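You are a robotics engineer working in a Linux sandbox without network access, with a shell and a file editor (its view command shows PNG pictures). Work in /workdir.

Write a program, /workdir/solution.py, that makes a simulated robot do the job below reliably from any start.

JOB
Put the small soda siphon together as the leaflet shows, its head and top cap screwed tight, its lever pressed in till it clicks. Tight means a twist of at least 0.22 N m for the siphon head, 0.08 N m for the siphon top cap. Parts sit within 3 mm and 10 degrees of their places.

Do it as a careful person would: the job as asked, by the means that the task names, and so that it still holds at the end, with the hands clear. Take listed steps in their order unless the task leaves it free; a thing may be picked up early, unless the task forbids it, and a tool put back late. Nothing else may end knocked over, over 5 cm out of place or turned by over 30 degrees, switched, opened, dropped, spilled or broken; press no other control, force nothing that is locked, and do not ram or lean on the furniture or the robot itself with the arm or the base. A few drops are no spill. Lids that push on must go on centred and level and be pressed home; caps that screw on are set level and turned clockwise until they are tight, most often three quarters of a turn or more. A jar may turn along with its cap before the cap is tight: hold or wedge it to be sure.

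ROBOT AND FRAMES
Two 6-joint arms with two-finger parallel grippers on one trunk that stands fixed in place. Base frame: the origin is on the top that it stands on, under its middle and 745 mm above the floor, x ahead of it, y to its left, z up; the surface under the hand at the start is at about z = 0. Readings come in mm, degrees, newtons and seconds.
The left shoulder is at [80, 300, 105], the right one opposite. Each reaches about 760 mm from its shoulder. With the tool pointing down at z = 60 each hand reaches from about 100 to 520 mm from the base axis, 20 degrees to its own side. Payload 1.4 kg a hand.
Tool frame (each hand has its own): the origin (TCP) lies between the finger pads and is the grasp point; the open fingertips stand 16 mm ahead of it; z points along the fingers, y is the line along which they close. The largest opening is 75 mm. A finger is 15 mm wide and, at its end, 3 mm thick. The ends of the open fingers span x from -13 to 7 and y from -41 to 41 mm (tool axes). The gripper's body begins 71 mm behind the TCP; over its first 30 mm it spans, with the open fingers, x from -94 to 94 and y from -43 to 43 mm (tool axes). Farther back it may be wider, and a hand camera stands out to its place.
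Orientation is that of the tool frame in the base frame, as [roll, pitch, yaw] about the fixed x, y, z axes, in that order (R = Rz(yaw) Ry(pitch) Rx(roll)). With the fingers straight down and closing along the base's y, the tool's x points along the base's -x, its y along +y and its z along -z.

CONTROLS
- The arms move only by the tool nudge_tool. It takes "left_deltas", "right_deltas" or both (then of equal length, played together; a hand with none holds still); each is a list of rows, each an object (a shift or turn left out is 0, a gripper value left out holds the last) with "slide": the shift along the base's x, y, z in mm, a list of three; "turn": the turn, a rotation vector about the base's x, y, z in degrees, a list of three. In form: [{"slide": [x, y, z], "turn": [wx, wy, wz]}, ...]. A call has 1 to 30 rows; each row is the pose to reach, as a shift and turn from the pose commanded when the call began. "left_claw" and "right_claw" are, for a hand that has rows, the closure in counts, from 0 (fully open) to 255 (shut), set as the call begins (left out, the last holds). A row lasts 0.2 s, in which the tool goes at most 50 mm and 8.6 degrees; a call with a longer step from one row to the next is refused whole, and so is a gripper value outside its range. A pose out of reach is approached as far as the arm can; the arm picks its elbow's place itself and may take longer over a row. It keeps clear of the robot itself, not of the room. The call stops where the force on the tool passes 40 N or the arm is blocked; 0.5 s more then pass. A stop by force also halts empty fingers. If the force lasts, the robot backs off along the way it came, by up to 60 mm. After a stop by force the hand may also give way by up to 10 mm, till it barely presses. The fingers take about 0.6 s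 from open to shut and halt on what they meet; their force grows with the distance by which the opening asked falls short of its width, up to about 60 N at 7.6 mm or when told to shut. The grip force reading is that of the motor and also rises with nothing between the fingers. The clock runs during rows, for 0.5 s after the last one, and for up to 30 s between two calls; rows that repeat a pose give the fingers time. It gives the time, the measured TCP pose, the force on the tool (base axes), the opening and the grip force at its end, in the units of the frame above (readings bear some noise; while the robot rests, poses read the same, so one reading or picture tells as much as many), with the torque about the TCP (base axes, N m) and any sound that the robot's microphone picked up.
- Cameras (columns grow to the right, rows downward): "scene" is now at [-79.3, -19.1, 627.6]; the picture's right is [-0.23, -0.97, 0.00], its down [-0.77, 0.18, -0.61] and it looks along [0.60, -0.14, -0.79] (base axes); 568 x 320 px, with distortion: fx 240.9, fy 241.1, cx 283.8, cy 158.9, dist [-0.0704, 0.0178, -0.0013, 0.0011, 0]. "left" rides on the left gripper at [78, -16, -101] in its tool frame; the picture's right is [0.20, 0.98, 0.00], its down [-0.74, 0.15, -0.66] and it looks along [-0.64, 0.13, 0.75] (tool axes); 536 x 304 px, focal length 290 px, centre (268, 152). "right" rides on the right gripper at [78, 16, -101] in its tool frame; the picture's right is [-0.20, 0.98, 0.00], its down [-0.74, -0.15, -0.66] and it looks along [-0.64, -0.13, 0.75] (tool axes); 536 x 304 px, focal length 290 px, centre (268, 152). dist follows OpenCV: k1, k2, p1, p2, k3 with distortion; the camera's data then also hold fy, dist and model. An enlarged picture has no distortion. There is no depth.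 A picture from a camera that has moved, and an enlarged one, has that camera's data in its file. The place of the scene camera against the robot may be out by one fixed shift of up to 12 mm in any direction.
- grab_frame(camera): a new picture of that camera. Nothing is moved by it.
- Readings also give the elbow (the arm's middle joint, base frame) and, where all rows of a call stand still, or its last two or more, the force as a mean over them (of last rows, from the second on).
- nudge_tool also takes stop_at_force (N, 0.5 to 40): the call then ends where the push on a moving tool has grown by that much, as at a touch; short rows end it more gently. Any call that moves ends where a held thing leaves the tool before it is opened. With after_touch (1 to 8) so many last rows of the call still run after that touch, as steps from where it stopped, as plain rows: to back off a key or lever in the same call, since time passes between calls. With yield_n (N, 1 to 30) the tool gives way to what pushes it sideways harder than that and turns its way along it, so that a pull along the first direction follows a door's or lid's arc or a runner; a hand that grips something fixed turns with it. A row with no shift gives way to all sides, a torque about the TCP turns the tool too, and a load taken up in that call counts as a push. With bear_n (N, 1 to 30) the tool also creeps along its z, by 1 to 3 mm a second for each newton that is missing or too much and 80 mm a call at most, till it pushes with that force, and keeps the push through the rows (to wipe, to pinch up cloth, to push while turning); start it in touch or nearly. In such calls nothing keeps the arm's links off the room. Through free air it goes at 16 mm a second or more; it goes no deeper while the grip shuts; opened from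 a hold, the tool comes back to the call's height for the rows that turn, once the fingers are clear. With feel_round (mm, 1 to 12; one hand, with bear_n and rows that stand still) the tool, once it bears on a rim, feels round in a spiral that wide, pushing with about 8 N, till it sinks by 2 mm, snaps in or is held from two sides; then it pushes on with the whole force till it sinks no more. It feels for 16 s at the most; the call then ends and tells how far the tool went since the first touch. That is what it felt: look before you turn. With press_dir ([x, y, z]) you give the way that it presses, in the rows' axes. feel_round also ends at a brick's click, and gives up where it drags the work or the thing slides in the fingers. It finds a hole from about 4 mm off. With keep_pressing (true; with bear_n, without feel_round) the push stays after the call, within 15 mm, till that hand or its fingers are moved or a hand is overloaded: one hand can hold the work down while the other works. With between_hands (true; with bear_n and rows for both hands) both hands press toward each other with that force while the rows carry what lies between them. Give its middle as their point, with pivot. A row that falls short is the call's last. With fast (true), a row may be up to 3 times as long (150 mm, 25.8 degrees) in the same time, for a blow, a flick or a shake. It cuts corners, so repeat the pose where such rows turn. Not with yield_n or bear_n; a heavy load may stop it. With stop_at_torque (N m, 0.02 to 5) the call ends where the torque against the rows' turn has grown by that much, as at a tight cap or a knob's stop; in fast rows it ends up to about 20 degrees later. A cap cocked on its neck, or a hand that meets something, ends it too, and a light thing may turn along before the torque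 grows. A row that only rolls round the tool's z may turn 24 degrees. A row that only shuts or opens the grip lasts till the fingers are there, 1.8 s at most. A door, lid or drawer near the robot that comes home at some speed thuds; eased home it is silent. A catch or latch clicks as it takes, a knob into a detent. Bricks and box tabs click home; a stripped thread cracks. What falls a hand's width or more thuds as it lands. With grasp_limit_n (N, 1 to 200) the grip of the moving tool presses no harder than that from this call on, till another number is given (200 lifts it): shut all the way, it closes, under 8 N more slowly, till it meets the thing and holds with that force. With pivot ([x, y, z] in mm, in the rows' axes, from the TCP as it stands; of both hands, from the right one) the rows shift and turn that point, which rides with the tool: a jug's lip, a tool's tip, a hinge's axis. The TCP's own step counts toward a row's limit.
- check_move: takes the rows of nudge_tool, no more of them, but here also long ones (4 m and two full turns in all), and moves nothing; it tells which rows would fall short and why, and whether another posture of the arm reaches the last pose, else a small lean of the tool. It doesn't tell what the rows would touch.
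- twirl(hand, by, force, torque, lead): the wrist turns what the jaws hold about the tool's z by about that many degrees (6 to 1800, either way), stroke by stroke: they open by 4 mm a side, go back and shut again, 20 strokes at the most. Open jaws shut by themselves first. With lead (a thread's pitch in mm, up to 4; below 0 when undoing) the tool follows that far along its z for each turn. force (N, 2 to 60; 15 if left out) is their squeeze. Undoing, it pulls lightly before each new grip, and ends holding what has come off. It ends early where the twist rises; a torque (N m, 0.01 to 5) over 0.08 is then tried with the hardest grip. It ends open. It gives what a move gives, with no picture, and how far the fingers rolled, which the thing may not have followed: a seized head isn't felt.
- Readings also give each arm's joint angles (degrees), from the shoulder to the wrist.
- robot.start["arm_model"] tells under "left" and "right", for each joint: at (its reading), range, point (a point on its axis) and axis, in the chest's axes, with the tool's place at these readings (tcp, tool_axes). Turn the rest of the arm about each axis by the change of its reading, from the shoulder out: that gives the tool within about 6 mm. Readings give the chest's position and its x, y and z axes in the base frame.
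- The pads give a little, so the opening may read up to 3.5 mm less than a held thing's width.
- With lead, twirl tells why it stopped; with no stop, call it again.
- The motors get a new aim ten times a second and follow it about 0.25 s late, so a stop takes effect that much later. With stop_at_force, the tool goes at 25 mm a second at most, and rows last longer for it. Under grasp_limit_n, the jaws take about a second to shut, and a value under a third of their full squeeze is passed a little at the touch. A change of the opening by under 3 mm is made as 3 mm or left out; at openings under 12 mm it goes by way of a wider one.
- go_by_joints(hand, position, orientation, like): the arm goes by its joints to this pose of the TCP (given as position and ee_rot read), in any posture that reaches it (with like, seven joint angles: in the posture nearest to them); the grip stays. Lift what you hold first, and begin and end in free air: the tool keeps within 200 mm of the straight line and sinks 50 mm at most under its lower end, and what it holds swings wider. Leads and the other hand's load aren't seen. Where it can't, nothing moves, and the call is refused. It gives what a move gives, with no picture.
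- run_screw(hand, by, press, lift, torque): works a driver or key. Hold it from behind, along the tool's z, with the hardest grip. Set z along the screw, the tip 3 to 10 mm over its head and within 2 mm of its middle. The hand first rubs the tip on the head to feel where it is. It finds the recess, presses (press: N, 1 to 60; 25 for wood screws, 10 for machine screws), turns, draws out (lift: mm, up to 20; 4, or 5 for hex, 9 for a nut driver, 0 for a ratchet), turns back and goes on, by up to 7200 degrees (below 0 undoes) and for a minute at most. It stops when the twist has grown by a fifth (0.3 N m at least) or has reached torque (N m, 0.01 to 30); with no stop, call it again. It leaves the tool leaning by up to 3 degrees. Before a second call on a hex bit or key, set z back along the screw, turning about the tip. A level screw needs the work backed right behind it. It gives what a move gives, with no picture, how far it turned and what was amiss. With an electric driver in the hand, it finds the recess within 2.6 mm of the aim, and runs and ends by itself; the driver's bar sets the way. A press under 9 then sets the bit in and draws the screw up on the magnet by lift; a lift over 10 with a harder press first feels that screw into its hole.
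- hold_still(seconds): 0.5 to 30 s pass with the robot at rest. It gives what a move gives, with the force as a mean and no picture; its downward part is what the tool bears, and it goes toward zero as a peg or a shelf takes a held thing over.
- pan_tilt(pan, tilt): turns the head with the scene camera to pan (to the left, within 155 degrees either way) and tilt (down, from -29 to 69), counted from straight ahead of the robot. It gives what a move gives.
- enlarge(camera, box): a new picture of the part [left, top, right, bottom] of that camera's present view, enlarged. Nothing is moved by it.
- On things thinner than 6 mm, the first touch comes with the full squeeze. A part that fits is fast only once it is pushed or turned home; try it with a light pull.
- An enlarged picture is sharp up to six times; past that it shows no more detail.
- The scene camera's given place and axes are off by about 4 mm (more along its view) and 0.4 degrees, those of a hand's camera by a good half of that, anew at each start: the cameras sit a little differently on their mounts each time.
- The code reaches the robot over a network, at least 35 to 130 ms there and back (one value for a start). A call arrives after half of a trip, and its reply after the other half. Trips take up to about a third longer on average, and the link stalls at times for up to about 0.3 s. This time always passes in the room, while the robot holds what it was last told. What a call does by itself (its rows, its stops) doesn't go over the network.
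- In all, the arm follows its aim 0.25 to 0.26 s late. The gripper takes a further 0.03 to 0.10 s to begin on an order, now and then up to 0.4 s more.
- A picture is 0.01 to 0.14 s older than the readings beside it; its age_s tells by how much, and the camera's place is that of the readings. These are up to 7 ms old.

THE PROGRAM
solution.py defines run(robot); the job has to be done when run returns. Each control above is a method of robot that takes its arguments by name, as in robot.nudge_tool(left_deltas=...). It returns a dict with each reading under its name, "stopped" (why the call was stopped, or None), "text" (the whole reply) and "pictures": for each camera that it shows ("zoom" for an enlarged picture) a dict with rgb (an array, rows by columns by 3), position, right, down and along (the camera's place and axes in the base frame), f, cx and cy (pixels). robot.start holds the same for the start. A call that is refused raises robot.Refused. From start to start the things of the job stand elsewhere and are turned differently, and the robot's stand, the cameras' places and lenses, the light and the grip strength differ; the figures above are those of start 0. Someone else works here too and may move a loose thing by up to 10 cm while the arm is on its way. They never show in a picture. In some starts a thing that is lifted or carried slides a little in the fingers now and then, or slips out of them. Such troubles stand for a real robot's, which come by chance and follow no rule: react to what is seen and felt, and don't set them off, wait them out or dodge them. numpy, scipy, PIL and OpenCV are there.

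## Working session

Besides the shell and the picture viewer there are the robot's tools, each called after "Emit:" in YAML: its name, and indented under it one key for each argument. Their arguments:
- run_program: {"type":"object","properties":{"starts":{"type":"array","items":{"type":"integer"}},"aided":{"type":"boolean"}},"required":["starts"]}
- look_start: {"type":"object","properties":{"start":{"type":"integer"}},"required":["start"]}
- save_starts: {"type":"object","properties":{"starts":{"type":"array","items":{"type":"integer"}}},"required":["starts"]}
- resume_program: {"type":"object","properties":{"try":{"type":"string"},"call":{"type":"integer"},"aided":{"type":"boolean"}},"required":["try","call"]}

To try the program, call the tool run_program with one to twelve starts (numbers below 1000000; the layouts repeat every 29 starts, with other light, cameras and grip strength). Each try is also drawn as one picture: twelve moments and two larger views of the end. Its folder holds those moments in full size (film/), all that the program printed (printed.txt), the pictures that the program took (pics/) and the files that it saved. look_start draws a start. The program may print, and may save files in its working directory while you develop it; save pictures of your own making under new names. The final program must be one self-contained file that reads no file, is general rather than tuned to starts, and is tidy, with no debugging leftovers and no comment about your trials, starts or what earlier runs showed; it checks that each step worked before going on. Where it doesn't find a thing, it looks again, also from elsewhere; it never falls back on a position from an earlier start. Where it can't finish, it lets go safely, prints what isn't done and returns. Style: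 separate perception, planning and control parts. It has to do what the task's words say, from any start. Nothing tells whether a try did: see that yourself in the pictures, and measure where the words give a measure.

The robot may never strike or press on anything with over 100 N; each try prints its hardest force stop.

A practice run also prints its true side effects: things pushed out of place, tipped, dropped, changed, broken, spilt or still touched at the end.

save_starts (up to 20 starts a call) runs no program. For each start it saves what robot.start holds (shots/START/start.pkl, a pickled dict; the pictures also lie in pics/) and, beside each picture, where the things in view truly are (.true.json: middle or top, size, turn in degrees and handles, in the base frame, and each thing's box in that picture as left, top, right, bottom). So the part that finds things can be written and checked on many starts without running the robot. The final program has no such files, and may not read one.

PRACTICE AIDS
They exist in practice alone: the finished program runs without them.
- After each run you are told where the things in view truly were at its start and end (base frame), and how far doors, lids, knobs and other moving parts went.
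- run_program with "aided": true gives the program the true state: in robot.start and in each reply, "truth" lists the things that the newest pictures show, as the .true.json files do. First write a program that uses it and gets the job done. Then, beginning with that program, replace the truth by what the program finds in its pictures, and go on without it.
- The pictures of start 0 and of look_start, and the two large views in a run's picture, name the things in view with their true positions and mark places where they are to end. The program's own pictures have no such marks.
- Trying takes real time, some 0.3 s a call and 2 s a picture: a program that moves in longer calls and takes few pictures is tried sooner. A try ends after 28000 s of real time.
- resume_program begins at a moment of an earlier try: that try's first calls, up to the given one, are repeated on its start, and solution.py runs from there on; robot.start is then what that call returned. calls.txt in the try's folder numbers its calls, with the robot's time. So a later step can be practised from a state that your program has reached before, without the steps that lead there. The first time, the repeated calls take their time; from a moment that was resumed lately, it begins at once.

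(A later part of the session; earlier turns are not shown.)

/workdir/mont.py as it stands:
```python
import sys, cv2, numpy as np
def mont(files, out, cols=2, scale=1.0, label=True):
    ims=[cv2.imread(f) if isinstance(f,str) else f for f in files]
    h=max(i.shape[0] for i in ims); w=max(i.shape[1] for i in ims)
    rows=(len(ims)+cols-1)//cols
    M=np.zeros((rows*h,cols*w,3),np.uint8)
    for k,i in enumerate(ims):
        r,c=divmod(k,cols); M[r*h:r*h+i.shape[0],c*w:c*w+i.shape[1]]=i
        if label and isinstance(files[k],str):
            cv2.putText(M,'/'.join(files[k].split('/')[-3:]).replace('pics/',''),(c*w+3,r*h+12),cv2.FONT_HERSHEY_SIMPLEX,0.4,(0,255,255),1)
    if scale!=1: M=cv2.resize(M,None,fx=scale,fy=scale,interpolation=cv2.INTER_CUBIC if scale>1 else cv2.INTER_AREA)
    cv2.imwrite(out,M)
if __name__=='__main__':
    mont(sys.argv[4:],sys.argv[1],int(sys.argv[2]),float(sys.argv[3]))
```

```bash
cd /workdir; cat src/h_plan.py
```

```text
# =====================================================================================
# Planning: grasps, postures and places
# =====================================================================================

TABLE = Planes([0, 0, 1, 0])
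Option = collections.namedtuple('Option', 'merit hand plan')
Grasp = collections.namedtuple('Grasp', 'part tool lean dislike sequel', defaults=[None])


def best_first(options):
    return sorted(options, key=lambda option: -option.merit)


def top_merit(options):
    return max((option.merit for option in options), default=-99.0)


def wariness(tried, hand, T):
    """How much less a tool pose is worth because a hand has been tried near it before."""
    return 7 * sum(hand is earlier and np.all(np.less(gap(T, there), (40, 25))) for earlier, there in tried)


def grasp_pose(part, spin, lean):
    """The tool's pose in a part's frame."""
    rotation = hand_rotation(spin, lean)
    return pose(part.grip - rotation @ part.depth, rotation)


def fitting_grasps(thing):
    """Grasps by which a thing can be taken as it lies, and fitted. At a negative lean its camera cannot watch that."""
    up, found = thing.T[2, :3], []
    if thing.name == 'lever':
        spins = [(0, 0), (180, 0)]
    elif thing.standing:
        spins = [(spin - heading(thing.T[:3, 0]), 0) for spin in range(0, 360, 15)]
    else:
        spins = [(heading(up) + side + roll, abs(roll) / 3) for side in (0, 180) for roll in (0, 10, -10, 20, -20)]
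    for way in [thing.part] + [way for way in SPARE_GRIPS if way.name == thing.name and way.leans]:
        if thing.standing:
            leans = [(lean, 1.5 * k + 8 * (way is not thing.part)) for k, lean in enumerate(way.leans)]
        else:
            leans = [(lean, abs(lean - 65) / 10) for lean in range(min(way.leans), 110, 8)]
        leans += [(-lean, dislike + (6 if thing.name in ('bottle', 'tube') else 25)) for lean, dislike in leans]
        found += [Grasp(way, grasp_pose(way, spin, lean), lean, dislike + more)
                  for spin, more in spins for lean, dislike in leans]
    return [grasp for grasp in found if up @ grasp.tool[:3, 2] < -0.2]


def shifting_grasps(thing):
    """Grasps, spare ones too, by which a thing can at least be moved. Tilted ones reach into narrow places."""
    inward = thing.T[:3, :3].T
    along = inward[0 if thing.name == 'lever' else 2]
    rolls = (0,) if thing.name == 'lever' or abs(along[2]) > 0.98 else (0, 10, -10, 20, -20)
    ways, found = [thing.part] + [way for way in SPARE_GRIPS if way.name == thing.name], []
    for way, yaw, roll in itertools.product(ways, range(0, 360, 15), rolls):
        turn = inward @ rot(along * roll) @ rot_z(heading(along) + yaw)
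        if np.all(np.abs(turn[:, 1]) <= np.add(way.slant, 1e-6)):
            slopes, spare = [(lean, 0) for lean in range(-72, 73, 8)], way is not thing.part
            if spare and len(rolls) == 1:
                slopes += itertools.product(range(-36, 37, 8), (10, -10))
            for lean, tilt in slopes:
                R = turn @ rot_x(tilt) @ hand_rotation(0, lean)
                if angle_between(R[:, 2], -EZ) <= way.steepest:
                    place = way.grip - R @ way.depth + inward[:, 2] * way.opening * abs(tilt) / 130
                    found.append(Grasp(way, pose(place, R), lean, abs(roll) / 3 + abs(tilt) + 2 * spare))
    return found


def snags(grasp):
    """Whether the closing fingers would meet a wider place of the thing than the one that they are to grip."""
    x, y, z, radius = moved_balls(inv(grasp.tool), grasp.part.body.balls).T
    section = np.sqrt(np.maximum(radius ** 2 - np.maximum(grasp.part.width / 2 + 2.5 - np.abs(y), 0) ** 2, 0))
    outside = np.max([x - 6.3, z - 15, 0.65 * (z - 15) - 0.76 * (x + 7.7)], 0)
    return bool(np.any((section > 0) & (outside < section + 2.5)))


def dragging_grasps(thing, course):
    """Poses from which the shut fingers, tips at the table, push or draw a thing along a heading."""
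    part, found = Part(thing.name, 0, (0, 0, 0), (0, 0, 0), 0, opening=3.0), []
    fingers, own = hand_balls('left', part.opening), Balls(moved_balls(thing.T, thing.body.balls))
    for side, lean, tilt in itertools.product((90, -90), (-32, -24, -12, 0, 15, 30, 45), (-20, 0, 12, 24, 34)):
        T = pose(thing.centre * (1, 1, 0), rot(direction(course + 90) * tilt) @ hand_rotation(course + side, lean))
        T = shifted(T, -T[:3, :3] @ (0, 0, 14))
        balls = moved_balls(T, fingers)
        rise, backs = 2.0 - np.min(balls[:, 2] - balls[:, 3]), np.arange(10.0, 70, 2)
        room = own.distance(balls[:, :3] + rise * EZ - backs[:, None, None] * direction(course)) - balls[:, 3]
        for k in np.flatnonzero(room.min(1) > 3)[:1] if rise < 9 else ():
            tool, touch = shifted(T, rise * EZ - backs[k] * direction(course)), balls[np.argmin(room[k]), 2] + rise
            dislike = abs(tilt + 5) / 4 + abs(lean) / 15 + touch / 2
            found.append(Grasp(part, inv(thing.T) @ tool, lean, dislike, direction(course) * 55))
    return found


def backed(T, distance):
    """A tool pose drawn back from what it grips, along its fingers and, near the table, a little upward."""
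    return shifted(T, distance * unit((0.4 if T[2, 3] < 125 else 0.0) * EZ - T[:3, 2]))


def tipped(hand, rest, tilt):
    """A resting pose of a hand's load, tilted to steepen the fingers, just clear of the table; None if it is high."""
    if not tilt:
        return rest
    thing = hand.load
    T = pose(rotation=rot(tilt * unit(cross((rest @ inv(thing.in_hand))[:3, 2], -EZ)))) @ rest
    load = moved_balls(T, thing.body.balls)
    tool = moved_balls(T @ inv(thing.in_hand), hand_balls(hand.side, thing.part.opening))
    low, lowest = np.min(load[:, 2] - load[:, 3]), np.min(tool[:, 2] - tool[:, 3])
    return shifted(T, EZ * (4 - min(low, lowest))) if low - lowest < 22 else None


def swung(centre, A, B, t):
    """A pose between two others, on the way round an arm's base."""
    swing = heading(B[:3, 3] - centre) - heading(A[:3, 3] - centre)
    return turned(blend(A, turned(B, rot_z(-swing), centre), t), rot_z(t * swing), centre)


def slot_heading(world):
    return heading(world.bottle.T[:3, 0]) + 180


def in_reach(space, choices, least=4.0):
    """Those of some (tag, poses) that the arm can reach, as (tag, first posture, joint margin, gaps to obstacles)."""
    kept, margin = [], functools.partial(joint_margin, space.model.side)
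    for tag, poses in choices:
        joints = list(itertools.takewhile(lambda q: margin(q) >= least, map(space.model.joints_for, poses)))
        if len(joints) == len(poses):
            kept.append((tag, joints))
    if not kept:
        return []
    postures = [joints for _, joints in kept]
    gaps = np.split(space.gaps(np.vstack(postures)), np.cumsum([len(joints) for joints in postures]))
    return [(tag, joints[0], min(map(margin, joints)), each.min(0)) for (tag, joints), each in zip(kept, gaps)]


def longest_run(values, free):
    labels, count = ndimage.label(free)
    return values[labels == 1 + np.argmax(np.bincount(labels)[1:])] if count else values[:0]


class Planner:
    """Chooses postures that the arms can reach and that keep clear of everything known."""

    def __init__(self, world, hands):
        self.world, self.hands = world, hands

    @property
    def site(self):
        return self.world.bottle.T[:3, 3] * (1, 1, 0)

    def space(self, hand, opening=None, ignore=(), busy=None):
        """What a hand, as it is or empty at an opening, must keep clear of: first the table, last any busy balls."""
        world, opposite = self.world, other(hand.side)
        obstacles = [(TABLE, 0), (world.ground, 8), (BASE_COLUMN[opposite], 5), (BASE_BLOCK[opposite], 23)]
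        obstacles += [(solid, 7) for solid in TRUNK] + [(Planes(wall), 12) for wall in world.ground.walls]
        obstacles += [(Balls(balls), margin) for balls, margin in world.obstacles(ignore)]
        if busy is not None:
            obstacles.append((Balls(busy), 8))
        return Space(hand.model, hand.balls() if opening is None else hand_balls(hand.side, opening), obstacles)

    def at_siphon(self, hand, part, opening):
        """The space of a hand that works on top of the siphon."""
        space = self.space(hand, opening, ('bottle', part.name))
        space.obstacles.append((Column(self.site, 35, 135), 0))
        return space

    def matings(self, hand, part, in_hand, spins=None):
        """Ways to bring a held part down on the siphon. The plan is the heading of the part's x and the tool's pose."""
        tools = [(spin, pose(self.site + part.release * EZ, rot_z(spin)) @ inv(in_hand))
                 for spin in (np.arange(0, 360, 10) + heading(in_hand[2, :3]) if spins is None else spins)]
        choices = [((spin, tool), [tool, shifted(tool, EZ * (part.gates[0] - part.release + 14)), backed(tool, 35)])
                   for spin, tool in tools]
        found = []
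        for (spin, tool), _, margin, gaps in in_reach(self.at_siphon(hand, part, part.opening), choices):
            aside = abs(wrap(heading(tool[:3, 2] - tool[:3, 0]) - heading(tool[:3, 3] - ARM_BASE[hand.side])))
            if gaps.min() > 4:
                found.append(Option(min(margin, 15) + min(gaps.min(), 20) / 2 - aside / 30, hand, (spin, tool)))
        return list(itertools.dropwhile(lambda option: not self.posts(hand, part, option.plan[1]), best_first(found)))

    def fittable(self, part):
        """Whether a hand could fit a part, with the siphon where it stands."""
        return any(self.matings(hand, part, inv(grasp_pose(part, 0, lean)))
                   for hand in self.hands.values() for lean in part.leans)

    def posts(self, hand, part, tool, blind=None):
        """Lookouts from which the other hand can watch a hand bring a part down till its tool is at a pose."""
        rises = np.linspace(0, part.gates[0] - part.release + 14, 4)
        postures = [hand.model.joints_for(shifted(tool, EZ * rise)) for rise in rises]
        if any(joints is None for joints in postures):
            return []
        centres, radii = arm_balls(hand.model, np.array(postures), hand_balls(hand.side, part.width))
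        busy = np.c_[centres.reshape(-1, 3), np.tile(radii, len(centres))]
        watcher, point = self.hands[other(hand.side)], self.site + EZ * (part.gates[0] + 3)
        return (self.lookouts(watcher, point, (30, 45, 60), (185, 215), 10, busy, blind)
                or self.lookouts(watcher, point, (30, 45, 60), (260,), 10, busy, blind))

    def grips(self, thing, fitting=True):
        """Ways to pick a thing up from where it lies. The plan is a grasp."""
        found, candidates = [], (fitting_grasps if fitting else shifting_grasps)(thing)
        for hand, part in itertools.product(self.hands.values(), {grasp.part: None for grasp in candidates}):
            tools = [(grasp, thing.T @ grasp.tool) for grasp in candidates if grasp.part is part]
            choices = [(grasp, [T, backed(T, 25), backed(T, part.standoff), shifted(T, EZ * part.lift)])
                       for grasp, T in tools]
            for grasp, joints, margin, gaps in in_reach(self.space(hand, part.opening, (thing.name,)), choices):
                room = gaps[1:].min()
                if gaps[0] > -2.5 and room > -6:
                    merit = min(margin, 15) + np.interp(room, (-6, 1, 12, 30), (-25, 1, 14.4, 18))
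                    merit += np.interp(gaps[0], (-2.5, -1, 1), (-12, -1, 1))
                    strain = abs(joints[5]) / 40 + max(0.0, outreach(hand.side, joints) - 560) / 15
                    found.append(Option(merit - grasp.dislike - strain - 20 * snags(grasp), hand, grasp))
        return best_first(found)

    def picks(self, thing, spins=None):
        """The grips with which a thing can also be fitted, at any of some headings."""
        found, onward = [], {}
        for merit, hand, grasp in self.grips(thing):
            key = hand.side, grasp.lean, spins and round(grasp.tool[0, 2], 2)
            if key not in onward:
                onward[key] = self.matings(hand, thing.part, inv(grasp.tool), spins)
            if onward[key]:
                found.append(Option(merit + onward[key][0].merit / 2, hand, grasp))
        return best_first(found)

    def room_at(self, thing, points):
        """The distance from some points to the table's edge or to anything but one thing."""
        others = [ROBOT_BALLS] + [self.world.balls_of(one) for one in self.world.loose() if one is not thing]
        inset = self.world.ground.lookup(self.world.ground.inset, points)
        return np.minimum(Balls(np.vstack(others)).distance(points), inset - 10)

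    def free_places(self, thing):
        """Points of the table between the arms, each with the room that a thing has there."""
        points = np.array([(x, y, 0) for x in range(200, 461, 20) for y in range(-200, 201, 20)], float)
        return points, self.room_at(thing, points + 15 * EZ)

    def put_downs(self, hand, grasp, poses):
        """Those of some poses on the table at which a hand can let go of what it has grasped."""
        part = grasp.part
        choices = [(T, [T @ grasp.tool, backed(T @ grasp.tool, part.standoff), shifted(T @ grasp.tool, EZ * part.lift)])
                   for T in poses]
        return best_first(Option(min(margin, 15) + min(gaps[1:].min(), 20) / 2, hand, T)
                          for T, _, margin, gaps in in_reach(self.space(hand, part.opening, (part.name,)), choices)
                          if gaps[0] > -1.5 and gaps[1:].min() > 5)

    def riddances(self, hand):
        """Poses at which a hand can let go of its load: handy ones, or else ones from which it topples into these."""
        thing = hand.load
        body, grasp = thing.body, Grasp(thing.part, inv(thing.in_hand), 0, 0)
        points, room = self.free_places(thing)
        order = np.argsort(np.linalg.norm(points - (290, 0, 0), axis=1) / 5 - np.minimum(room, 130))
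        for tilt, rest in itertools.product(range(0, 100, 10), body.handy):
            rolls = range(0, 360, 30) if body.round and abs(rest[2, 2]) < 0.99 else (0,)
            poses = [tipped(hand, rest @ pose(rotation=rot_z(roll)), tilt) for roll in rolls]
            poses = [pose(rotation=rot_z(yaw)) @ T for T in poses if T is not None for yaw in range(0, 360, 20)]
            for place in points[order[:60:6]]:
                placed = [shifted(T, (place - apply(T, body.centre)) * (1, 1, 0)) for T in poses]
                placed = [T for T in placed if self.room_at(thing, apply(T, body.balls[:, :3])).min() > 25]
                found = self.put_downs(hand, grasp, placed)
                if found:
                    return found
        return []

    def turnovers(self, thing):
        """Grips with which a thing can be turned over, the farther the better."""
        return best_first(Option(merit - angle_between(grasp.tool[:3, 2], -EZ) / 2 - (grasp.lean < 0) * 3, hand, grasp)
                          for merit, hand, grasp in self.grips(thing, fitting=False))

    def drags(self, thing):
        """Ways to move a thing that cannot be gripped to more room. The grasp's sequel is the hand's stroke."""
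        def ease(move):
            world, point = self.world.supposing(thing.name, shifted(thing.T, move)), thing.centre + move
            grips = Planner(world, self.hands).grips(world.things[thing.name], fitting=False)
            stretch = max(380, min(norm(point - base) for base in ARM_BASE.values()))
            room = min(self.room_at(thing, point[None])[0], 90) - stretch / 2
            return room / 3 + (min(grips[0].merit, 25) if grips else -25)

        def way(grasp):
            start = thing.T @ grasp.tool
            middle, end = shifted(start, grasp.sequel / 2), shifted(start, grasp.sequel)
            return [start, backed(start, 25), backed(start, 50), middle, end, backed(end, 50)]

        found, now = [], ease(np.zeros(3))
        needed = min(thing.body.radius, self.room_at(thing, thing.centre[None])[0] - 5)
        for course in range(0, 360, 15):
            clear = self.room_at(thing, thing.centre + np.outer((25, 50), direction(course))).min() > needed
            gain = ease(50 * direction(course)) - now if clear else 0
            choices = [(grasp, way(grasp)) for grasp in (dragging_grasps(thing, course) if gain > 4 else [])]
            for hand in self.hands.values():
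                for grasp, _, margin, gaps in in_reach(self.space(hand, 3.0, (thing.name,)), choices):
                    if gaps[1:].min() > -2:
                        merit = gain / 2 + min(margin, 10) + min(gaps[1:].min(), 12) * 1.5
                        found.append(Option(merit - grasp.dislike, hand, grasp))
        return best_first(found)

    def resettings(self, thing):
        """Grips to set a thing down elsewhere with, to be picked better. The grasp's sequel is its new pose."""
        points, room = self.free_places(thing)
        order = np.argsort(np.linalg.norm(points - (300, 0, 0), axis=1) / 5 - np.minimum(room, 130))
        places = [points[order[0]]] + [points[k] for k in order[:100] if norm(points[k] - points[order[0]]) > 120][:1]
        grips = self.grips(thing, fitting=False)
        grips = [grip for hand in self.hands.values() for grip in [one for one in grips if one.hand is hand][:4]]
        found = []
        for place, turn in itertools.product(places, range(0, 360, 30)):
            T = shifted(turned(thing.T, rot_z(turn), thing.centre), (place - thing.centre) * (1, 1, 0))
            ways = [(grip, way) for grip in grips for way in self.put_downs(grip.hand, grip.plan, [T])]
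            world = self.world.supposing(thing.name, T)
            for after in Planner(world, self.hands).picks(world.things[thing.name])[:1] if ways else []:
                found += [Option(grip.merit + way.merit / 2 + after.merit, grip.hand, grip.plan._replace(sequel=T))
                          for grip, way in ways]
        return best_first(found)

    def carries(self, site):
        """Grips to carry the bottle low to a site with. The grasp's sequel is the list of its poses on the way."""
        bottle, found, beside = self.world.bottle, [], unit(cross(EZ, site - self.site))
        grips = [grip for grip in self.grips(bottle) if grip.plan.part is bottle.part or not self.world.fitted]
        for merit, hand, grasp in grips[:24]:
            space, base = self.space(hand, grasp.part.width, ('bottle',)), ARM_BASE[hand.side]
            space.hand = np.vstack([space.hand, moved_balls(inv(grasp.tool), self.world.own_balls(bottle))])
            needed = np.minimum(space.gaps(hand.model.joints_for(bottle.T @ grasp.tool))[0] - 2, 8)
            swing = heading(site - base) - heading(self.site - base)
            turns = swing + np.array(sorted(range(-90, 91, 15), key=abs))
            ends = self.put_downs(hand, grasp, [pose(site, rot_z(turn) @ bottle.T[:3, :3]) for turn in turns])
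            for height, bow, end in itertools.product((bottle.part.lift, 65), (0, 50, -50, 100, -100), ends[:3]):
                route = [shifted(swung(base, bottle.T, end.plan, t), 4 * t * (1 - t) * bow * beside + height * EZ)
                         for t in np.linspace(0, 1, 3 + int((norm(site - self.site) + abs(swing) + abs(bow)) / 25))]
                reached = in_reach(space, [(None, [T @ grasp.tool for T in route])])
                if any(np.all(gaps > needed) for *_, gaps in reached):
                    worth = merit + end.merit / 2 - height / 8 - abs(bow) / 50
                    found.append(Option(worth, hand, grasp._replace(sequel=route)))
                    break
            if len(found) >= 6:
                break
        return best_first(found)

    def prospects(self, site):
        """How well the rest of the job would go with the bottle at a site."""
        world = self.world.supposing('bottle', pose(site, self.world.bottle.T[:3, :3]))
        planner, merits = Planner(world, self.hands), []
        for name in ORDER:
            thing = world.things[name]
            if name not in world.fitted and thing.T is not None:
                options = planner.picks(thing)
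                merit = options[0].merit if options else -20
                if merit < 18:
                    merit = max([merit] + [min(18, option.merit) for option in planner.grips(thing, fitting=False)[:1]])
                merits.append(merit)
                thing.T = None
            if name == 'head':
                merits += [option.merit for option in planner.screwings(thing.part)[:1]] or [-40]
        return float(np.minimum(merits, 30).sum() - 30 * len(merits) - max(0.0, norm(site - (310, 0, 0)) - 100) / 8)

    def best_site(self):
        """The place for the bottle at which the job should go best. It may be the present one."""
        best = self.prospects(self.site) + 4, self.site
        for site in self.sites()[:10]:
            if best[0] > -3:
                break
            merit = self.prospects(site)
            if merit > best[0] and self.carries(site):
                best = merit, site
        return best[1]

    def sites(self):
        """Places for the bottle between the two arms, the likeliest first."""
        points, room = self.free_places(self.world.bottle)
        off_middle = np.hypot(points[:, 0] - 310, 1.3 * points[:, 1])
        merits = np.minimum(room, 120) - off_middle / 2 - np.linalg.norm(points - self.site, axis=1) / 20
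        found = []
        for k in np.argsort(-merits):
            if room[k] > 50 and all(norm(points[k] - site) > 35 for site in found):
                found.append(points[k])
        return found

    def turning_pose(self, part, height, yaw):
        return pose(self.site + height * EZ) @ grasp_pose(part, yaw, 45)

    def sweeps(self, hand, part):
        """The headings, clockwise, at which a hand can grip a part on the siphon to turn it, and its postures there."""
        yaws = heading(self.site - ARM_BASE[hand.side]) + np.arange(110, -111, -5)
        at = functools.partial(self.turning_pose, part)
        choices = [(k, [at(part.seat, yaw), backed(at(part.release, yaw), 35)]) for k, yaw in enumerate(yaws)]
        free, postures = np.zeros(len(yaws), bool), np.zeros((len(yaws), 6))
        for k, joints, _, gaps in in_reach(self.at_siphon(hand, part, part.opening), choices, 6.0):
            free[k], postures[k] = gaps.min() > 8, joints
        run = longest_run(np.arange(len(yaws)), free)
        return yaws[run], postures[run]

    def screwings(self, part):
        """Ways for one hand to turn a part while the other holds the bottle.
        The plan is the holder's pose, and the first and last heading of a stroke."""
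        found = []
        for hand in self.hands.values():
            holder = self.hands[other(hand.side)]
            yaws, postures = self.sweeps(hand, part)
            if len(yaws) < 8:
                continue
            centres, radii = arm_balls(hand.model, postures, hand_balls(hand.side, part.opening))
            holds = [pose(self.site + 104 * EZ - R @ (0, 0, 9), R)
                     for R in (hand_rotation(yaw, 85) for yaw in range(-180, 180, 10))]
            for hold, joints, margin, gaps in in_reach(self.space(holder, 75, ('bottle', part.name)),
                                                       [(T, [T, backed(T, 28), backed(T, 60)]) for T in holds]):
                if gaps[0] > 0 and gaps[1:].min() > 3:
                    arm = arm_balls(holder.model, joints, hand_balls(holder.side, 75))
                    run = longest_run(yaws, (Balls(np.c_[arm[0][0], arm[1]]).distance(centres) - radii).min(1) > 10)
                    if len(run) >= 8:
                        spare = max(0, len(run) - 23) // 2
                        merit = min(len(run), 25) * 0.6 + min(margin, 15) * 0.6 + min(gaps[1:].min(), 16) / 2
                        found.append(Option(merit, hand, (hold, run[spare], run[-1 - spare])))
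        return best_first(found)

    def rests(self, hand, shun=None):
        """A posture out of the way, also of some balls to be shunned."""
        outward = 1 if hand.side == 'left' else -1
        postures = np.array([(outward * swing, *rest) for swing in (0, 25, 50, 80, -20) for rest in TUCKED[:3]], float)
        clearance = self.space(hand, busy=shun).gaps(postures)[:, :-1].min(1)
        return postures[np.argmax(np.minimum(clearance, 45) - 0.7 * np.arange(len(postures)))]

    def vantages(self, hand):
        """Free postures all round an arm's base from which its camera looks down on the table."""
        bends = itertools.product((-25, -10, 5, 25), (60, 85, 105, 118, 128), (83,), (-25, 0, 25), range(-90, 91, 45))
        bends = [bend for bend in bends if 115 < forward(hand.side, (0, *bend))[2, 3] < 330]
        postures = np.array([(swing, *bend) for bend in bends for swing in range(-140, 141, 20)], float)
        gaps = self.space(hand, 75).gaps(postures)
        return postures[(gaps[:, :-1].min(1) > 25) & (gaps[:, -1] > 5)]

    def lookouts(self, hand, point, leans, distances, least, busy=None, blind=None, drawback=lambda sight: 0):
        """Postures from which a hand's camera sees a point past a busy arm and, if given, across a blind direction."""
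        choices = []
        for yaw, lean, distance in itertools.product(range(-180, 180, 15), leans, distances):
            rotation, sight = hand_rotation(yaw, lean), hand_rotation(yaw, lean + 24)[:, 2]
            tool = pose(point - distance * sight - rotation @ (78, 0, -101), rotation)
            choices.append(((yaw, lean, distance, sight), [tool]))
        screens = [self.world.balls_of(thing) for thing in self.world.loose() if norm((thing.centre - point)[:2]) > 30]
        screen = Balls(np.vstack([ROBOT_BALLS] + screens + ([] if busy is None else [busy])))
        found = []
        for (yaw, lean, distance, sight), joints, margin, gaps in in_reach(self.space(hand, 75, busy=busy), choices):
            if gaps[:-1].min() > least and gaps[-1] > 5:
                clear = screen.distance(point - np.linspace(25, distance, 14)[:, None] * sight).min()
                across = 0 if blind is None else 30 * abs(math.sin(math.radians(yaw - blind)))
                merit = across + min(gaps[:-1].min() - least, 20) / 3 + min(margin, 10) / 2 + min(clear, 12)
                dislike = drawback(sight) + distance / 15 + abs(lean - np.mean(leans)) / 10 + abs(joints[5]) / 40
                found.append(Option(merit - dislike, hand, joints))
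        return best_first(found)

    def overlooks(self, hand, thing, busy):
        """Lookouts over a thing, rather not where it has been missed. A pale one shows best against the table."""
        point = apply(thing.T, thing.shape.middle)

        def drawback(sight):
            behind = point + np.linspace(0, point[2] / -sight[2], 12)[:, None] * sight
            cluttered = not thing.body.vivid and self.world.ground.distance(behind).min() < 0
            return 12 * (cluttered + sum(angle_between(sight, miss) < 30 for miss in thing.misses))
        return self.lookouts(hand, point, (0, 12, 24, 33), (210, 260), 25, busy, drawback=drawback)
```

```bash
cd /workdir; sed -n 55,125p runs/091_start195/out.txt | cut -c1-220; cat tr.py; cat lib.py
```

```text
  # 31 single 0.85 n162 [319.82  59.64 186.91] axis [ 0.25 -0.22]
   compare [-0.72 -0.64 -0.08] [ 0.04 -0.05 -1.71] [0.66 0.63]
  foot [ -1.12   0.28 187.01] bias [-1.43 -1.41 -0.04]
  hover 1 [ -0.08  -0.32 187.49]
descend 181.5 foot [ -0.02  -0.12 180.5 ] t96.9 left p [318.44  63.15 202.91] lag [-0.04 -0.59 -1.47] E [ 0.08 -0.14  0.61 -0.05] F [ 2.8 -2.6  4. ] M [0.08 0.07 0.05] w 24.3 1.9 None {}
  # 32 siphon left 0.66 n186 [320.57  58.66  -0.55] axis [ 0.54 -0.01]
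  # 33 seated seal 0.75 n206 [320.69  59.13 179.3 ] axis [-0.1   0.35]
seated seal (array([-0.27,  0.52,  0.3 ]), array([-0.1 ,  0.35]))
===== STEP 3 put the tube in place: call 70 clock 101.7 real 177 cpu 34
  # 34 sight tube 0.32 n142 [358.57 368.49  12.02] axis [0. 0.]
Trouble: the tube is not where it was
  gone ['tube']
  # examine coloured 0.85 bare 1.00
  # 35 examine tube m0.67 0.67 n158 [358.05 362.91  12.1 ] axis [0.43 0.49]
  # 36 sight tube 0.33 n142 [358.21 368.72  12.1 ] axis [ 0. -0.]
Trouble: the tube is not where it was
  gone ['tube']
  # examine coloured 0.85 bare 1.00
  # 37 examine tube m0.69 0.69 n156 [358.5  363.3   12.11] axis [0.28 0.35]
  # 38 sight tube 0.32 n144 [358.68 368.78  12.01] axis [0. 0.]
Trouble: the tube is not where it was
  gone ['tube']
  # examine coloured 0.85 bare 1.00
  # 39 examine tube m0.69 0.69 n156 [358.51 363.3   12.11] axis [0.26 0.35]
  # 40 sight tube 0.35 n142 [358.59 369.04  12.  ] axis [0. 0.]
approach tube left 22 merit 46 lean 70 [  9.68 -44.04 145.09   8.16  -5.87  -2.87]
  # 41 sight tube 0.47 n100 [358.1  370.12  12.93] axis [ 0. -0.]
  # 42 sight tube 0.54 n122 [358.29 369.69  12.85] axis [ 0.01 -0.01]
at grasp t122.8 left p [350.47 368.35 182.56] lag [-0.34  0.2   0.41] E [ 0.38  0.14 -0.32  0.07] F [ 0.7 -0.9  0.9] M [-0.02  0.04  0.07] w 44.0 0.0 None {}
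lifted t127.6 left p [349.84 369.16 240.25] lag [-0.5   0.27 -2.22] E [-0.52 -0.18  0.28 -0.04] F [ 0.1 -0.1 -1.7] M [ 0.01 -0.02  0.  ] w 20.8 29.7 None {}
  # 43 inspect tube 0.64 n108 [356.64 370.7   71.1 ] axis [0.96 0.27]
   in hand change [ 0.01  0.79 -0.01] [-1.19  0.42  1.62]
  gone []
  # 44 inspect tube 0.63 n108 [321.86  62.43 202.76] axis [ 0.01 -0.56]
   in hand change [-0.06  0.1   0.16] [-0.25  0.04  0.33]
  # 45 sight bottle 0.82 n137 [326.85  58.04  -0.38] axis [-0.69  0.29]
  hover 0 [ -1.5    0.97 195.34]
  # 46 siphon right 0.77 n212 [324.78  57.17   0.09] axis [-0.25  0.07]
  # 47 single 0.61 n85 [324.7   58.88 192.72] axis [-0.36 -0.26]
  # 48 siphon scene 0.72 n206 [323.25  58.87  -3.51] axis [-0.04  0.3 ]
  # 49 single 0.96 n107 [322.41  56.6  195.28] axis [-0.99 -0.14]
   compare [ 1.53 -2.43 -2.4 ] [-0.27 -0.55 -0.02] [0.59 0.94]
  foot [  0.03  -1.45 192.94] bias [-0.06 -1.65 -2.4 ]
  hover 3 [  0.3   -0.47 194.04]
  # 50 siphon right 0.77 n212 [324.56  57.25   0.17] axis [-0.24  0.06]
  # 51 single 0.63 n83 [324.39  58.   193.82] axis [-0.03  0.17]
  # 52 siphon scene 0.74 n204 [323.19  58.95  -3.74] axis [0.  0.3]
  # 53 single 0.95 n107 [324.17  57.15 194.29] axis [-1.38 -0.14]
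   compare [-0.39 -0.69 -0.11] [ 0.03  0.02 -0.  ] [0.61 0.94]
  foot [ -0.09  -1.16 193.92] bias [-0.39 -2.43 -2.51]
  hover 0 [ -0.16  -0.52 192.6 ]
descend 185 foot [ -0.29   0.26 185.41] t150.3 left p [317.28  67.92 356.9 ] lag [ 0.06 -0.65 -0.84] E [-0.1  -0.23  0.36  0.05] F [ 0.7 -1.5  2.5] M [ 0.03  0.04 -0.02] w 20.8 29.7 None {}
descend 175 foot [  0.25  -0.01 175.22] t151.7 left p [317.81  67.65 346.71] lag [ 0.87 -0.58 -1.02] E [-0.32 -0.07  0.44  0.05] F [ 1.3 -2.1  3.2] M [0.04 0.01 0.06] w 20.8 29.5 None {}
descend 160 foot [ -0.6    0.27 160.25] t153.2 left p [316.81  68.2  331.72] lag [-0.12  0.03 -0.99] E [-0.05 -0.31  0.21  0.07] F [ 0.5 -1.1  2.6] M [0.04 0.03 0.02] w 20.8 29.0 None {}
descend 135 foot [ -0.31   0.27 134.85] t154.9 left p [317.33  68.02 306.34] lag [ 0.3  -0.19 -1.35] E [-0.22 -0.15  0.36  0.07] F [ 0.4 -0.6  2.5] M [ 0.03  0.05 -0.01] w 20.8 29.6 None {}
descend 105 foot [ -0.58   0.75 105.77] t156.9 left p [317.04  68.47 277.26] lag [-0.47 -0.17 -0.41] E [ 0.29 -0.56  0.17  0.04] F [ 1.  -0.5  1.9] M [0.07 0.02 0.  ] w 20.8 29.3 None {}
descend 70 foot [-0.31  0.07 69.39] t159.8 left p [317.15  68.06 240.86] lag [-0.03 -0.12 -0.48] E [ 0.07 -0.35  0.19  0.06] F [ 0.4 -1.4  1. ] M [0.02 0.02 0.  ] w 20.8 29.7 None {}
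descend 35 foot [ 0.38 -0.13 35.42] t162.7 left p [317.44  68.29 206.86] lag [-0.08 -0.17  0.75] E [ 0.43 -0.64 -0.1   0.05] F [ 1.1 -0.7  2.4] M [0.06 0.06 0.02] w 20.8 29.7 None {}
  # 54 siphon left 0.61 n224 [321.77  62.67   1.81] axis [-0.39 -0.27]
  # 55 seated tube 0.41 n67 [325.25  56.12  24.91] axis [-0.2   0.91]
seated tube (array([ 0.87, -2.21, -0.09]), array([-0.2 ,  0.91]))
===== STEP 4 put the head in place: call 140 clock 167.6 real 235 cpu 41
  # 56 sight head 0.65 n318 [216.76 464.96  25.37] axis [-42.74 -35.66]
approach head left 22 merit 86 lean 8 [ 45.23  -7.63 131.71  46.77  -0.71   4.07]
  # 57 sight head 0.67 n237 [216.6  466.19  24.64] axis [-42.84 -35.46]
  # 58 sight head 0.63 n321 [216.27 466.44  24.4 ] axis [-42.63 -35.77]
at grasp t190.5 left p [208.14 459.85  30.16] lag [-0.18  0.69  0.12] E [-0.16  0.14 -0.01  0.08] F [3.5 4.1 2.2] M [-0.02  0.08 -0.1 ] w 57.8 0.0 None {}
lifted t194.7 left p [207.14 459.89  52.58] lag [-1.18 -0.36 -2.39] E [-0.03 -0.08  2.76  0.02] F [ 1.5  1.3 -4.3] M [ 0.08 -0.06 -0.02] w 38.6 50.4 None {}
  # 59 inspect head 0.67 n380 [214.95 466.35  46.8 ] axis [-42.55 -36.03]
   in hand change [-0.53  0.06 -0.32] [ 0.28 -0.31 -0.14]
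  # 60 inspect head 0.67 n376 [199.5  -86.79  53.11] axis [-8.91 54.76]
import sys,glob
from mont import mont
run=sorted(glob.glob('/workdir/runs/*'))[-1] if sys.argv[1]=='-' else sorted(glob.glob(f'/workdir/runs/{sys.argv[1]}*'))[0]
ns=[]
for a in sys.argv[4:]:
    if '-' in a: x,y=a.split('-'); ns+=range(int(x),int(y)+1)
    else: ns.append(int(a))
fs=[f for n in ns for f in glob.glob(f'{run}/tr/{n:03d}.jpg')]
mont(fs,'/workdir/tmp/a.png',int(sys.argv[2]),float(sys.argv[3]),label=False)
import glob, pickle, os, numpy as np
_src = ''.join(open(f).read() for f in sorted(glob.glob('/workdir/src/[a-w]_*.py')))
exec(_src)
np.set_printoptions(precision=2, suppress=True, linewidth=200)
def trace(*a, **k): pass
def rundir(r='-'): return sorted(glob.glob('/workdir/runs/*'))[-1] if r == '-' else sorted(glob.glob(f'/workdir/runs/{r}*'))[0]
def log(r='-'):
    out = []
    with open(rundir(r) + '/log.pkl', 'rb') as f:
        while True:
            try: out.append(pickle.load(f))
            except EOFError: return out
def tview(r, n):
    d = pickle.load(open(f'{rundir(r)}/tr/{n:03d}.pkl', 'rb'))
    v = View(dict(rgb=d['rgb'], f=d['f'][0], fy=d['f'][1], cx=d['centre'][0] + .5, cy=d['centre'][1] + .5, dist=d['dist']), d['frame'])
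    return v, d
class _U(pickle.Unpickler):
    def persistent_load(s, k): return None if k[0] == 'robot' else {'cls': globals(), 'part': PARTS, 'body': BODIES, 'shape': SHAPES}[k[0]][k[1]]
def ck(r, k): return _U(open(f'{rundir(r)}/ck_{k}.pkl', 'rb')).load()[0]
Thing.former = None
```

```bash
cd /workdir; python3 tr.py 091_start195 3 1.0 34 35 36 38 40 41; cat src/f_sight.py
```

```text
# =====================================================================================
# Perception: taking pictures and measuring in them
# =====================================================================================

def corners_of(balls):
    """Points that span some balls."""
    return (balls[:, None, :3] + balls[:, None, 3:] * np.vstack([np.eye(3), -np.eye(3)])).reshape(-1, 3)


class Eyes:
    """The three cameras. A hand's camera is placed by the calibration and by the look of its own fingers."""

    def __init__(self, link, hands, calibration, world):
        self.link, self.hands, self.calibration, self.world = link, hands, calibration, world
        self.whole = {name: View(picture) for name, picture in link.readings['pictures'].items()}
        self.mounts = {side: inv(link.poses[side]) @ self.whole[side].frame for side in SIDES}
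        self.scene_shift, self.scene_marks = np.zeros(3), []

    def measure_mount(self, hand):
        """Find a camera's place on its hand from the open fingers. Tells whether they were seen well."""
        view = View(self.link.call('grab_frame', camera=hand.side)['pictures'][hand.side], self.mounts[hand.side])
        shape = finger_shape(hand.opening, edges=True).around(view.eye)
        fits = [refine([view], shape, pose(start), np.eye(4), stiffness(2.5, 0.2, 0.2), (12, 8, 5, 3, 2, 1.5))
                for start in [(0, 0, 0), (3, 0, 3), (-3, 0, -3), (3, 0, -3), (-3, 0, 3)]]
        best = max(fits, key=lambda fit: fit.score)
        trace('mount', view, [(shape, best.T)], best)  # dev
        if best.score > 0.7:
            self.mounts[hand.side] = inv(best.T) @ view.frame
        return best.score > 0.7

    def camera(self, name):
        """A camera as it stands now, for working out what it would show."""
        if name in SIDES:
            self.whole[name].frame = self.hands[name].pose @ self.mounts[name]
        return self.whole[name]

    def commands(self, name, point):
        """Whether a camera has a point in view, with no arm in between."""
        camera = self.camera(name)
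        arms = [hand.arm_balls(bare=True) for hand in self.hands.values() if hand.side != name]
        return camera.holds(camera.project(point), 8) and not Balls(np.vstack(arms)).hides(point[None], camera.eye)[0]

    def picture(self, name, points=None, margin=0.0):
        """A new view, enlarged to show the points with a margin of so many millimetres."""
        box = None
        if points is not None:
            camera = self.camera(name)
            pixels = camera.project(points)
            scale = camera.scale(np.mean(points, 0))
            half = (pixels.max(0) - pixels.min(0)) / 2 + margin * scale
            half = camera.size / 2 * np.clip(np.max(2 * half / camera.size), max(scale, 1.0) / 6, 1)
            middle = np.clip((pixels.max(0) + pixels.min(0)) / 2, half, camera.size - half)
            if half[0] < 0.45 * camera.size[0]:
                corners = np.clip(np.r_[middle - half, middle + half], 0, np.tile(camera.size, 2))
                box = [round(float(v), 1) for v in corners]
        reply = self.link.call('enlarge', camera=name, box=box) if box else self.link.call('grab_frame', camera=name)
        view = View(reply['pictures']['zoom' if box else name])
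        if name in SIDES:
            view.frame = self.hands[name].pose @ self.mounts[name]
        else:
            view.frame = shifted(view.frame, self.scene_shift)
            self.whole[name] = self.whole[name] if box else view
        view.covers = [(finger_shape(hand.opening), hand.pose)
                       for hand in sorted(self.hands.values(), key=lambda hand: hand.side != name)
                       if hand.side == name or points is not None and norm(hand.pose[:3, 3] - np.mean(points, 0)) < 130]
        return view

    def note(self, thing, T, camera, view):
        """Take down where a search has found a thing."""
        if camera == 'scene':
            thing.place(T, self.scene_doubt)
            thing.scene_ray = view.eye - self.scene_shift, unit(apply(T, thing.shape.middle) - view.eye)
        else:
            shift, lean = self.calibration.doubt(camera, self.hands[camera].joints)
            thing.place(T, min(25.0, 4 + 2 * shift + math.radians(2 * lean) * norm(T[:3, 3] - view.eye)))
        thing.landmark = None

    @property
    def scene_doubt(self):
        return (18.0, 11.0, 8.0, 6.0)[min(len(self.scene_marks), 3)]

    def _follow_landmarks(self):
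        """Bring the landmarks' things, the scene camera's place and the things that only it has seen up to date."""
        H, g = np.eye(3) / 9.0 ** 2, np.zeros(3)
        for (eye, ray), mark, height in self.scene_marks:
            weight = (np.eye(3) - np.outer(ray, ray)) / 3.0 ** 2
            H, g = H + weight, g + weight @ (np.append(self.calibration.landmarks[mark]['place'], height) - eye)
        self.scene_shift = np.linalg.solve(H, g)
        for thing in self.world.loose():
            middle = apply(thing.T, thing.shape.middle)
            if thing.landmark is not None:
                place = self.calibration.landmarks[thing.landmark]['place']
                thing.T = shifted(thing.T, np.append(place - middle[:2], 0))
            elif thing.scene_ray is not None:
                eye, ray = thing.scene_ray[0] + self.scene_shift, thing.scene_ray[1]
                thing.T = shifted(thing.T, eye + ray * (middle[2] - eye[2]) / ray[2] - middle)
                thing.doubt = self.scene_doubt

    def sight(self, hand, thing, reach=None):
        """Find a thing on the table near where it was, with a hand's camera. Tells whether it was there."""
        slack, tilt = 2.5 * np.array(self.calibration.doubt(hand.side, hand.joints))
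        reach = thing.doubt + 4 + slack if reach is None else reach
        shape = self.world.siphon_shape() if thing is self.world.bottle else thing.shape
        balls = self.world.balls_of(thing)
        view = self.picture(hand.side, corners_of(balls[balls[:, 2] > balls[:, 2].max() - 70]), reach)
        if hand.load:
            view.covers.append((hand.load.shape, hand.pose @ hand.load.in_hand))
        steady = thing.standing and thing.name not in ('tube', 'spring')
        middle, turns = apply(thing.T, shape.middle), (0,)
        if thing.doubt > 5 and thing.name == 'spring':
            turns = range(0, 360, 30)
        elif thing.doubt > 5 and not (thing.body.round and thing.standing):
            turns = (0, -8, 8, -16, 16)
        guesses = [turned(thing.T, rot_z(turn), middle) for turn in turns]
        sight = unit(middle - view.eye)
        lean = min(4.0, 0.8 + tilt) if steady else 0.1 if thing.name == 'tube' and thing.standing else 4.0
        K = stiffness(reach, lean, spin=1 if thing is self.world.bottle else 20,
                      rise=reach if steady or sight[2] > -0.5 else 0.1 + slack / 8)
        if not steady and sight[2] > -0.5:
            K[:3, :3] += np.outer(sight, sight) / (0.3 * thing.doubt) ** 2
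        fit = locate([view], shape, guesses, reach, K, tries=8 if thing.name == 'spring' else 4)
        trace('sight ' + thing.name, view, [(shape, fit.T)], fit)  # dev
        faint = thing.name in ('tube', 'spring') and not thing.dim
        expected = norm(apply(fit.T, shape.middle) - middle) < 3
        if fit.score < (0.42 if not faint else 0.26 if expected else 0.33):
            thing.misses.append(sight)
            return False
        before, ray, mark = hand.pose, thing.scene_ray, None
        if steady:
            fit.covariance[:3, :3] += np.outer(middle - view.eye, middle - view.eye) * 0.006 ** 2
            mark = self.calibration.add(hand.side, hand.joints, fit, shape.middle, thing.landmark)
        T = hand.pose @ inv(before) @ fit.T
        if steady:
            T = turned(T, align(T[:3, 2], EZ), apply(T, shape.middle))
        if mark is not None or thing is self.world.bottle:
            T = settled(thing.body, T)
        thing.place(T, 1.0)
        if mark is not None and ray is not None and norm(apply(thing.T, shape.middle) - middle) < 30:
            self.scene_marks.append((ray, mark, thing.shape.middle[2]))
        thing.landmark, thing.dim, thing.tumbled = mark, False, False
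        self._follow_landmarks()
        return True

    def glance(self, hand, thing):
        """Sight a thing if it lies well within the view of a hand's camera. Tells whether it was seen."""
        camera, middle = self.camera(hand.side), apply(thing.T, thing.shape.middle)
        fingers = Balls(moved_balls(hand.pose, hand.balls()))
        return (40 < camera.depth(middle) < 450 and camera.holds(camera.project(middle), 30)
                and not fingers.hides(middle[None], camera.eye)[0] and self.sight(hand, thing))

    def inspect(self, hand, reach=5.0):
        """Measure how a hand holds its load. Tells whether the load was seen."""
        thing, guess, across = hand.load, hand.pose @ hand.load.in_hand, hand.pose[:3, 1]
        balls = moved_balls(guess, thing.body.balls)
        near = np.linalg.norm(balls[:, :3] - hand.pose[:3, 3], axis=1) < 75
        view = self.picture(hand.side, corners_of(balls[near]), reach + 2)
        guesses = [turned(hand.pose @ thing.in_hand, rot(across * turn), hand.pose[:3, 3])
                   for turn in ((0, -6, 6) if reach < 8 else range(-36, 37, 6))]
        fit = locate([view], thing.shape, guesses, reach, stiffness(reach, 1.5, 5, across, rise=0.8))
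        trace('inspect ' + thing.name, view, [(thing.shape, fit.T)], fit)  # dev
        seen = fit.score > (0.33 if thing.name in ('tube', 'spring') else 0.4)
        if seen:
            print('   in hand change', rotvec(inv(hand.pose) @ fit.T @ inv(thing.in_hand)), apply(inv(hand.pose) @ fit.T, thing.part.grip) - apply(thing.in_hand, thing.part.grip))  # dev
            thing.in_hand = inv(hand.pose) @ fit.T
        return seen

    def aligned(self, name, siphon, points, margin, covers=()):
        """A view of some points, its camera shifted to show the siphon where that is reckoned to be; or None."""
        T, wide = self.world.bottle.T, self.scene_doubt + 3 if name == 'scene' else 4.0 + self.world.bottle.doubt
        if not self.commands(name, apply(T, siphon.middle - 4 * EZ)):
            return None
        view = self.picture(name, points, max(wide, margin))
        fit = locate([view], siphon, [T], wide, stiffness(wide, 1, 3), covers)
        trace(f'siphon {name}', view, [(siphon, fit.T)], fit)  # dev
        if fit.count < 40 or fit.count * (fit.score - 0.32) < 5:
            return None
        move = apply(T, siphon.middle) - apply(fit.T, siphon.middle)
        view.frame = shifted(view.frame, move)
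        if name in SIDES:
            view.covers[0] = view.covers[0][0], shifted(view.covers[0][1], move)
        return view

    def over_siphon(self, name, thing, guess, mouth, reach):
        """An aligned view of a part over the siphon's mouth, or None."""
        siphon, T = self.world.siphon_shape(thing.name), self.world.bottle.T
        low = apply(T, (0, 0, min(mouth, siphon.middle[2] + 3) - 20))
        top = guess[:3, 3] + EZ * max(55 if thing.name == 'tube' else 16, mouth + 12 - guess[2, 3])
        view = self.aligned(name, siphon.around(mouth * EZ), np.array([low, top]), reach, [(thing.shape, guess)])
        if view is not None:
            view.covers.append((siphon, T))
        return view

    def find_spout(self, cameras):
        """Measure which way the head's spout points. Tells whether the cameras showed that."""
        bottle, head = self.world.bottle, self.world.bottle.T @ self.world.fitted['head']
        siphon = self.world.siphon_shape().around(215 * EZ)
        points = apply(head, np.vstack([50 * CIRCLE + 20 * EZ, 60 * EZ]))
        loads = [(hand.load.shape, hand.pose @ hand.load.in_hand) for hand in self.hands.values() if hand.load]
        views = list(filter(None, (self.aligned(name, siphon, points, 5.0, loads) for name in cameras)))
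        for view in views:
            view.covers += loads + [(self.world.siphon_shape('head'), bottle.T)]
        fit = spin_search(views, SHAPES['spout'], head) if views else None
        if fit is not None:
            bottle.T, bottle.oriented = pose(bottle.T[:3, 3], rot_z(heading(fit.T[:3, 0]))), True
        return fit is not None

    def compare(self, thing, views, guess, gate, reach):
        """A part's pose over the siphon, from the first two views that agree on it from different sides; or None."""
        spot = EZ * max(0.0, gate - 12 - guess[2, 3])
        shape, place, earlier = thing.shape.around(spot), apply(guess, spot), []
        for view in filter(None, views):
            sight = unit(place - view.eye)
            near, far = (locate([view], shape, [guess], span, stiffness(span, 2, 2, sight, rise=1.5))
                         for span in (reach, 12.0))
            fit = far if far.score > near.score + 0.12 else near
            if fit is far: print('   FAR', thing.name, round(near.score, 2), round(far.score, 2), far.position - near.position)  # dev
            trace('single', view, [(shape, fit.T)], fit)  # dev
            if fit.score < 0.3:
                continue
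            weight = (np.eye(3) - np.outer(sight, sight)) / 0.3 ** 2
            pull = weight @ (apply(fit.T, spot) - place)
            for first, first_sight, first_weight, first_pull in earlier:
                if norm(cross(sight, first_sight)) > 0.5:
                    move = np.linalg.solve(weight + first_weight + np.diag([reach ** -2, reach ** -2, 1.5 ** -2]),
                                           pull + first_pull)
                    fit = refine([first, view], shape, shifted(guess, move), K=stiffness(1.5, 1.0, 3.0),
                                 reaches=(5, 3, 2, 1.5))
                    scores = [judge([one], shape, fit.T)[0] for one in (first, view)]
                    print('   compare', apply(fit.T, spot) - place, rotvec(fit.T[:3, :3] @ guess[:3, :3].T), np.array(scores))  # dev
                    if min(scores) > 0.3:
                        return fit.T
            earlier.append((view, sight, weight, pull))
        return None

    def seated(self, thing, cameras, guess):
        """The pose of a part on the siphon's axis at about a guessed height, by the first camera to see it; or None."""
        mouth = min(thing.part.gates[-1], guess[2, 3] + 10) if thing.name != 'tube' else thing.part.gates[0]
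        turns = range(0, 360, 30) if thing.name == 'spring' else (0,)
        for name in cameras:
            view = self.over_siphon(name, thing, guess, mouth, 14.0 if thing.name != 'head' else 30.0)
            if view is not None:
                shape = thing.shape.around(EZ * max(0.0, mouth - guess[2, 3]))
                fit = locate([view], shape, [guess @ pose(rotation=rot_z(turn)) for turn in turns], 6.0,
                             stiffness(0.5, 1.5, 10, rise=6))
                trace('seated ' + thing.name, view, [(shape, fit.T)], fit)  # dev
                aside = norm((apply(fit.T, shape.middle) - apply(guess, shape.middle))[:2])
                if fit.score > 0.4 and aside < 3 and fit.position[2] > thing.part.seat - 3.5:
                    return fit.T
        return None
```

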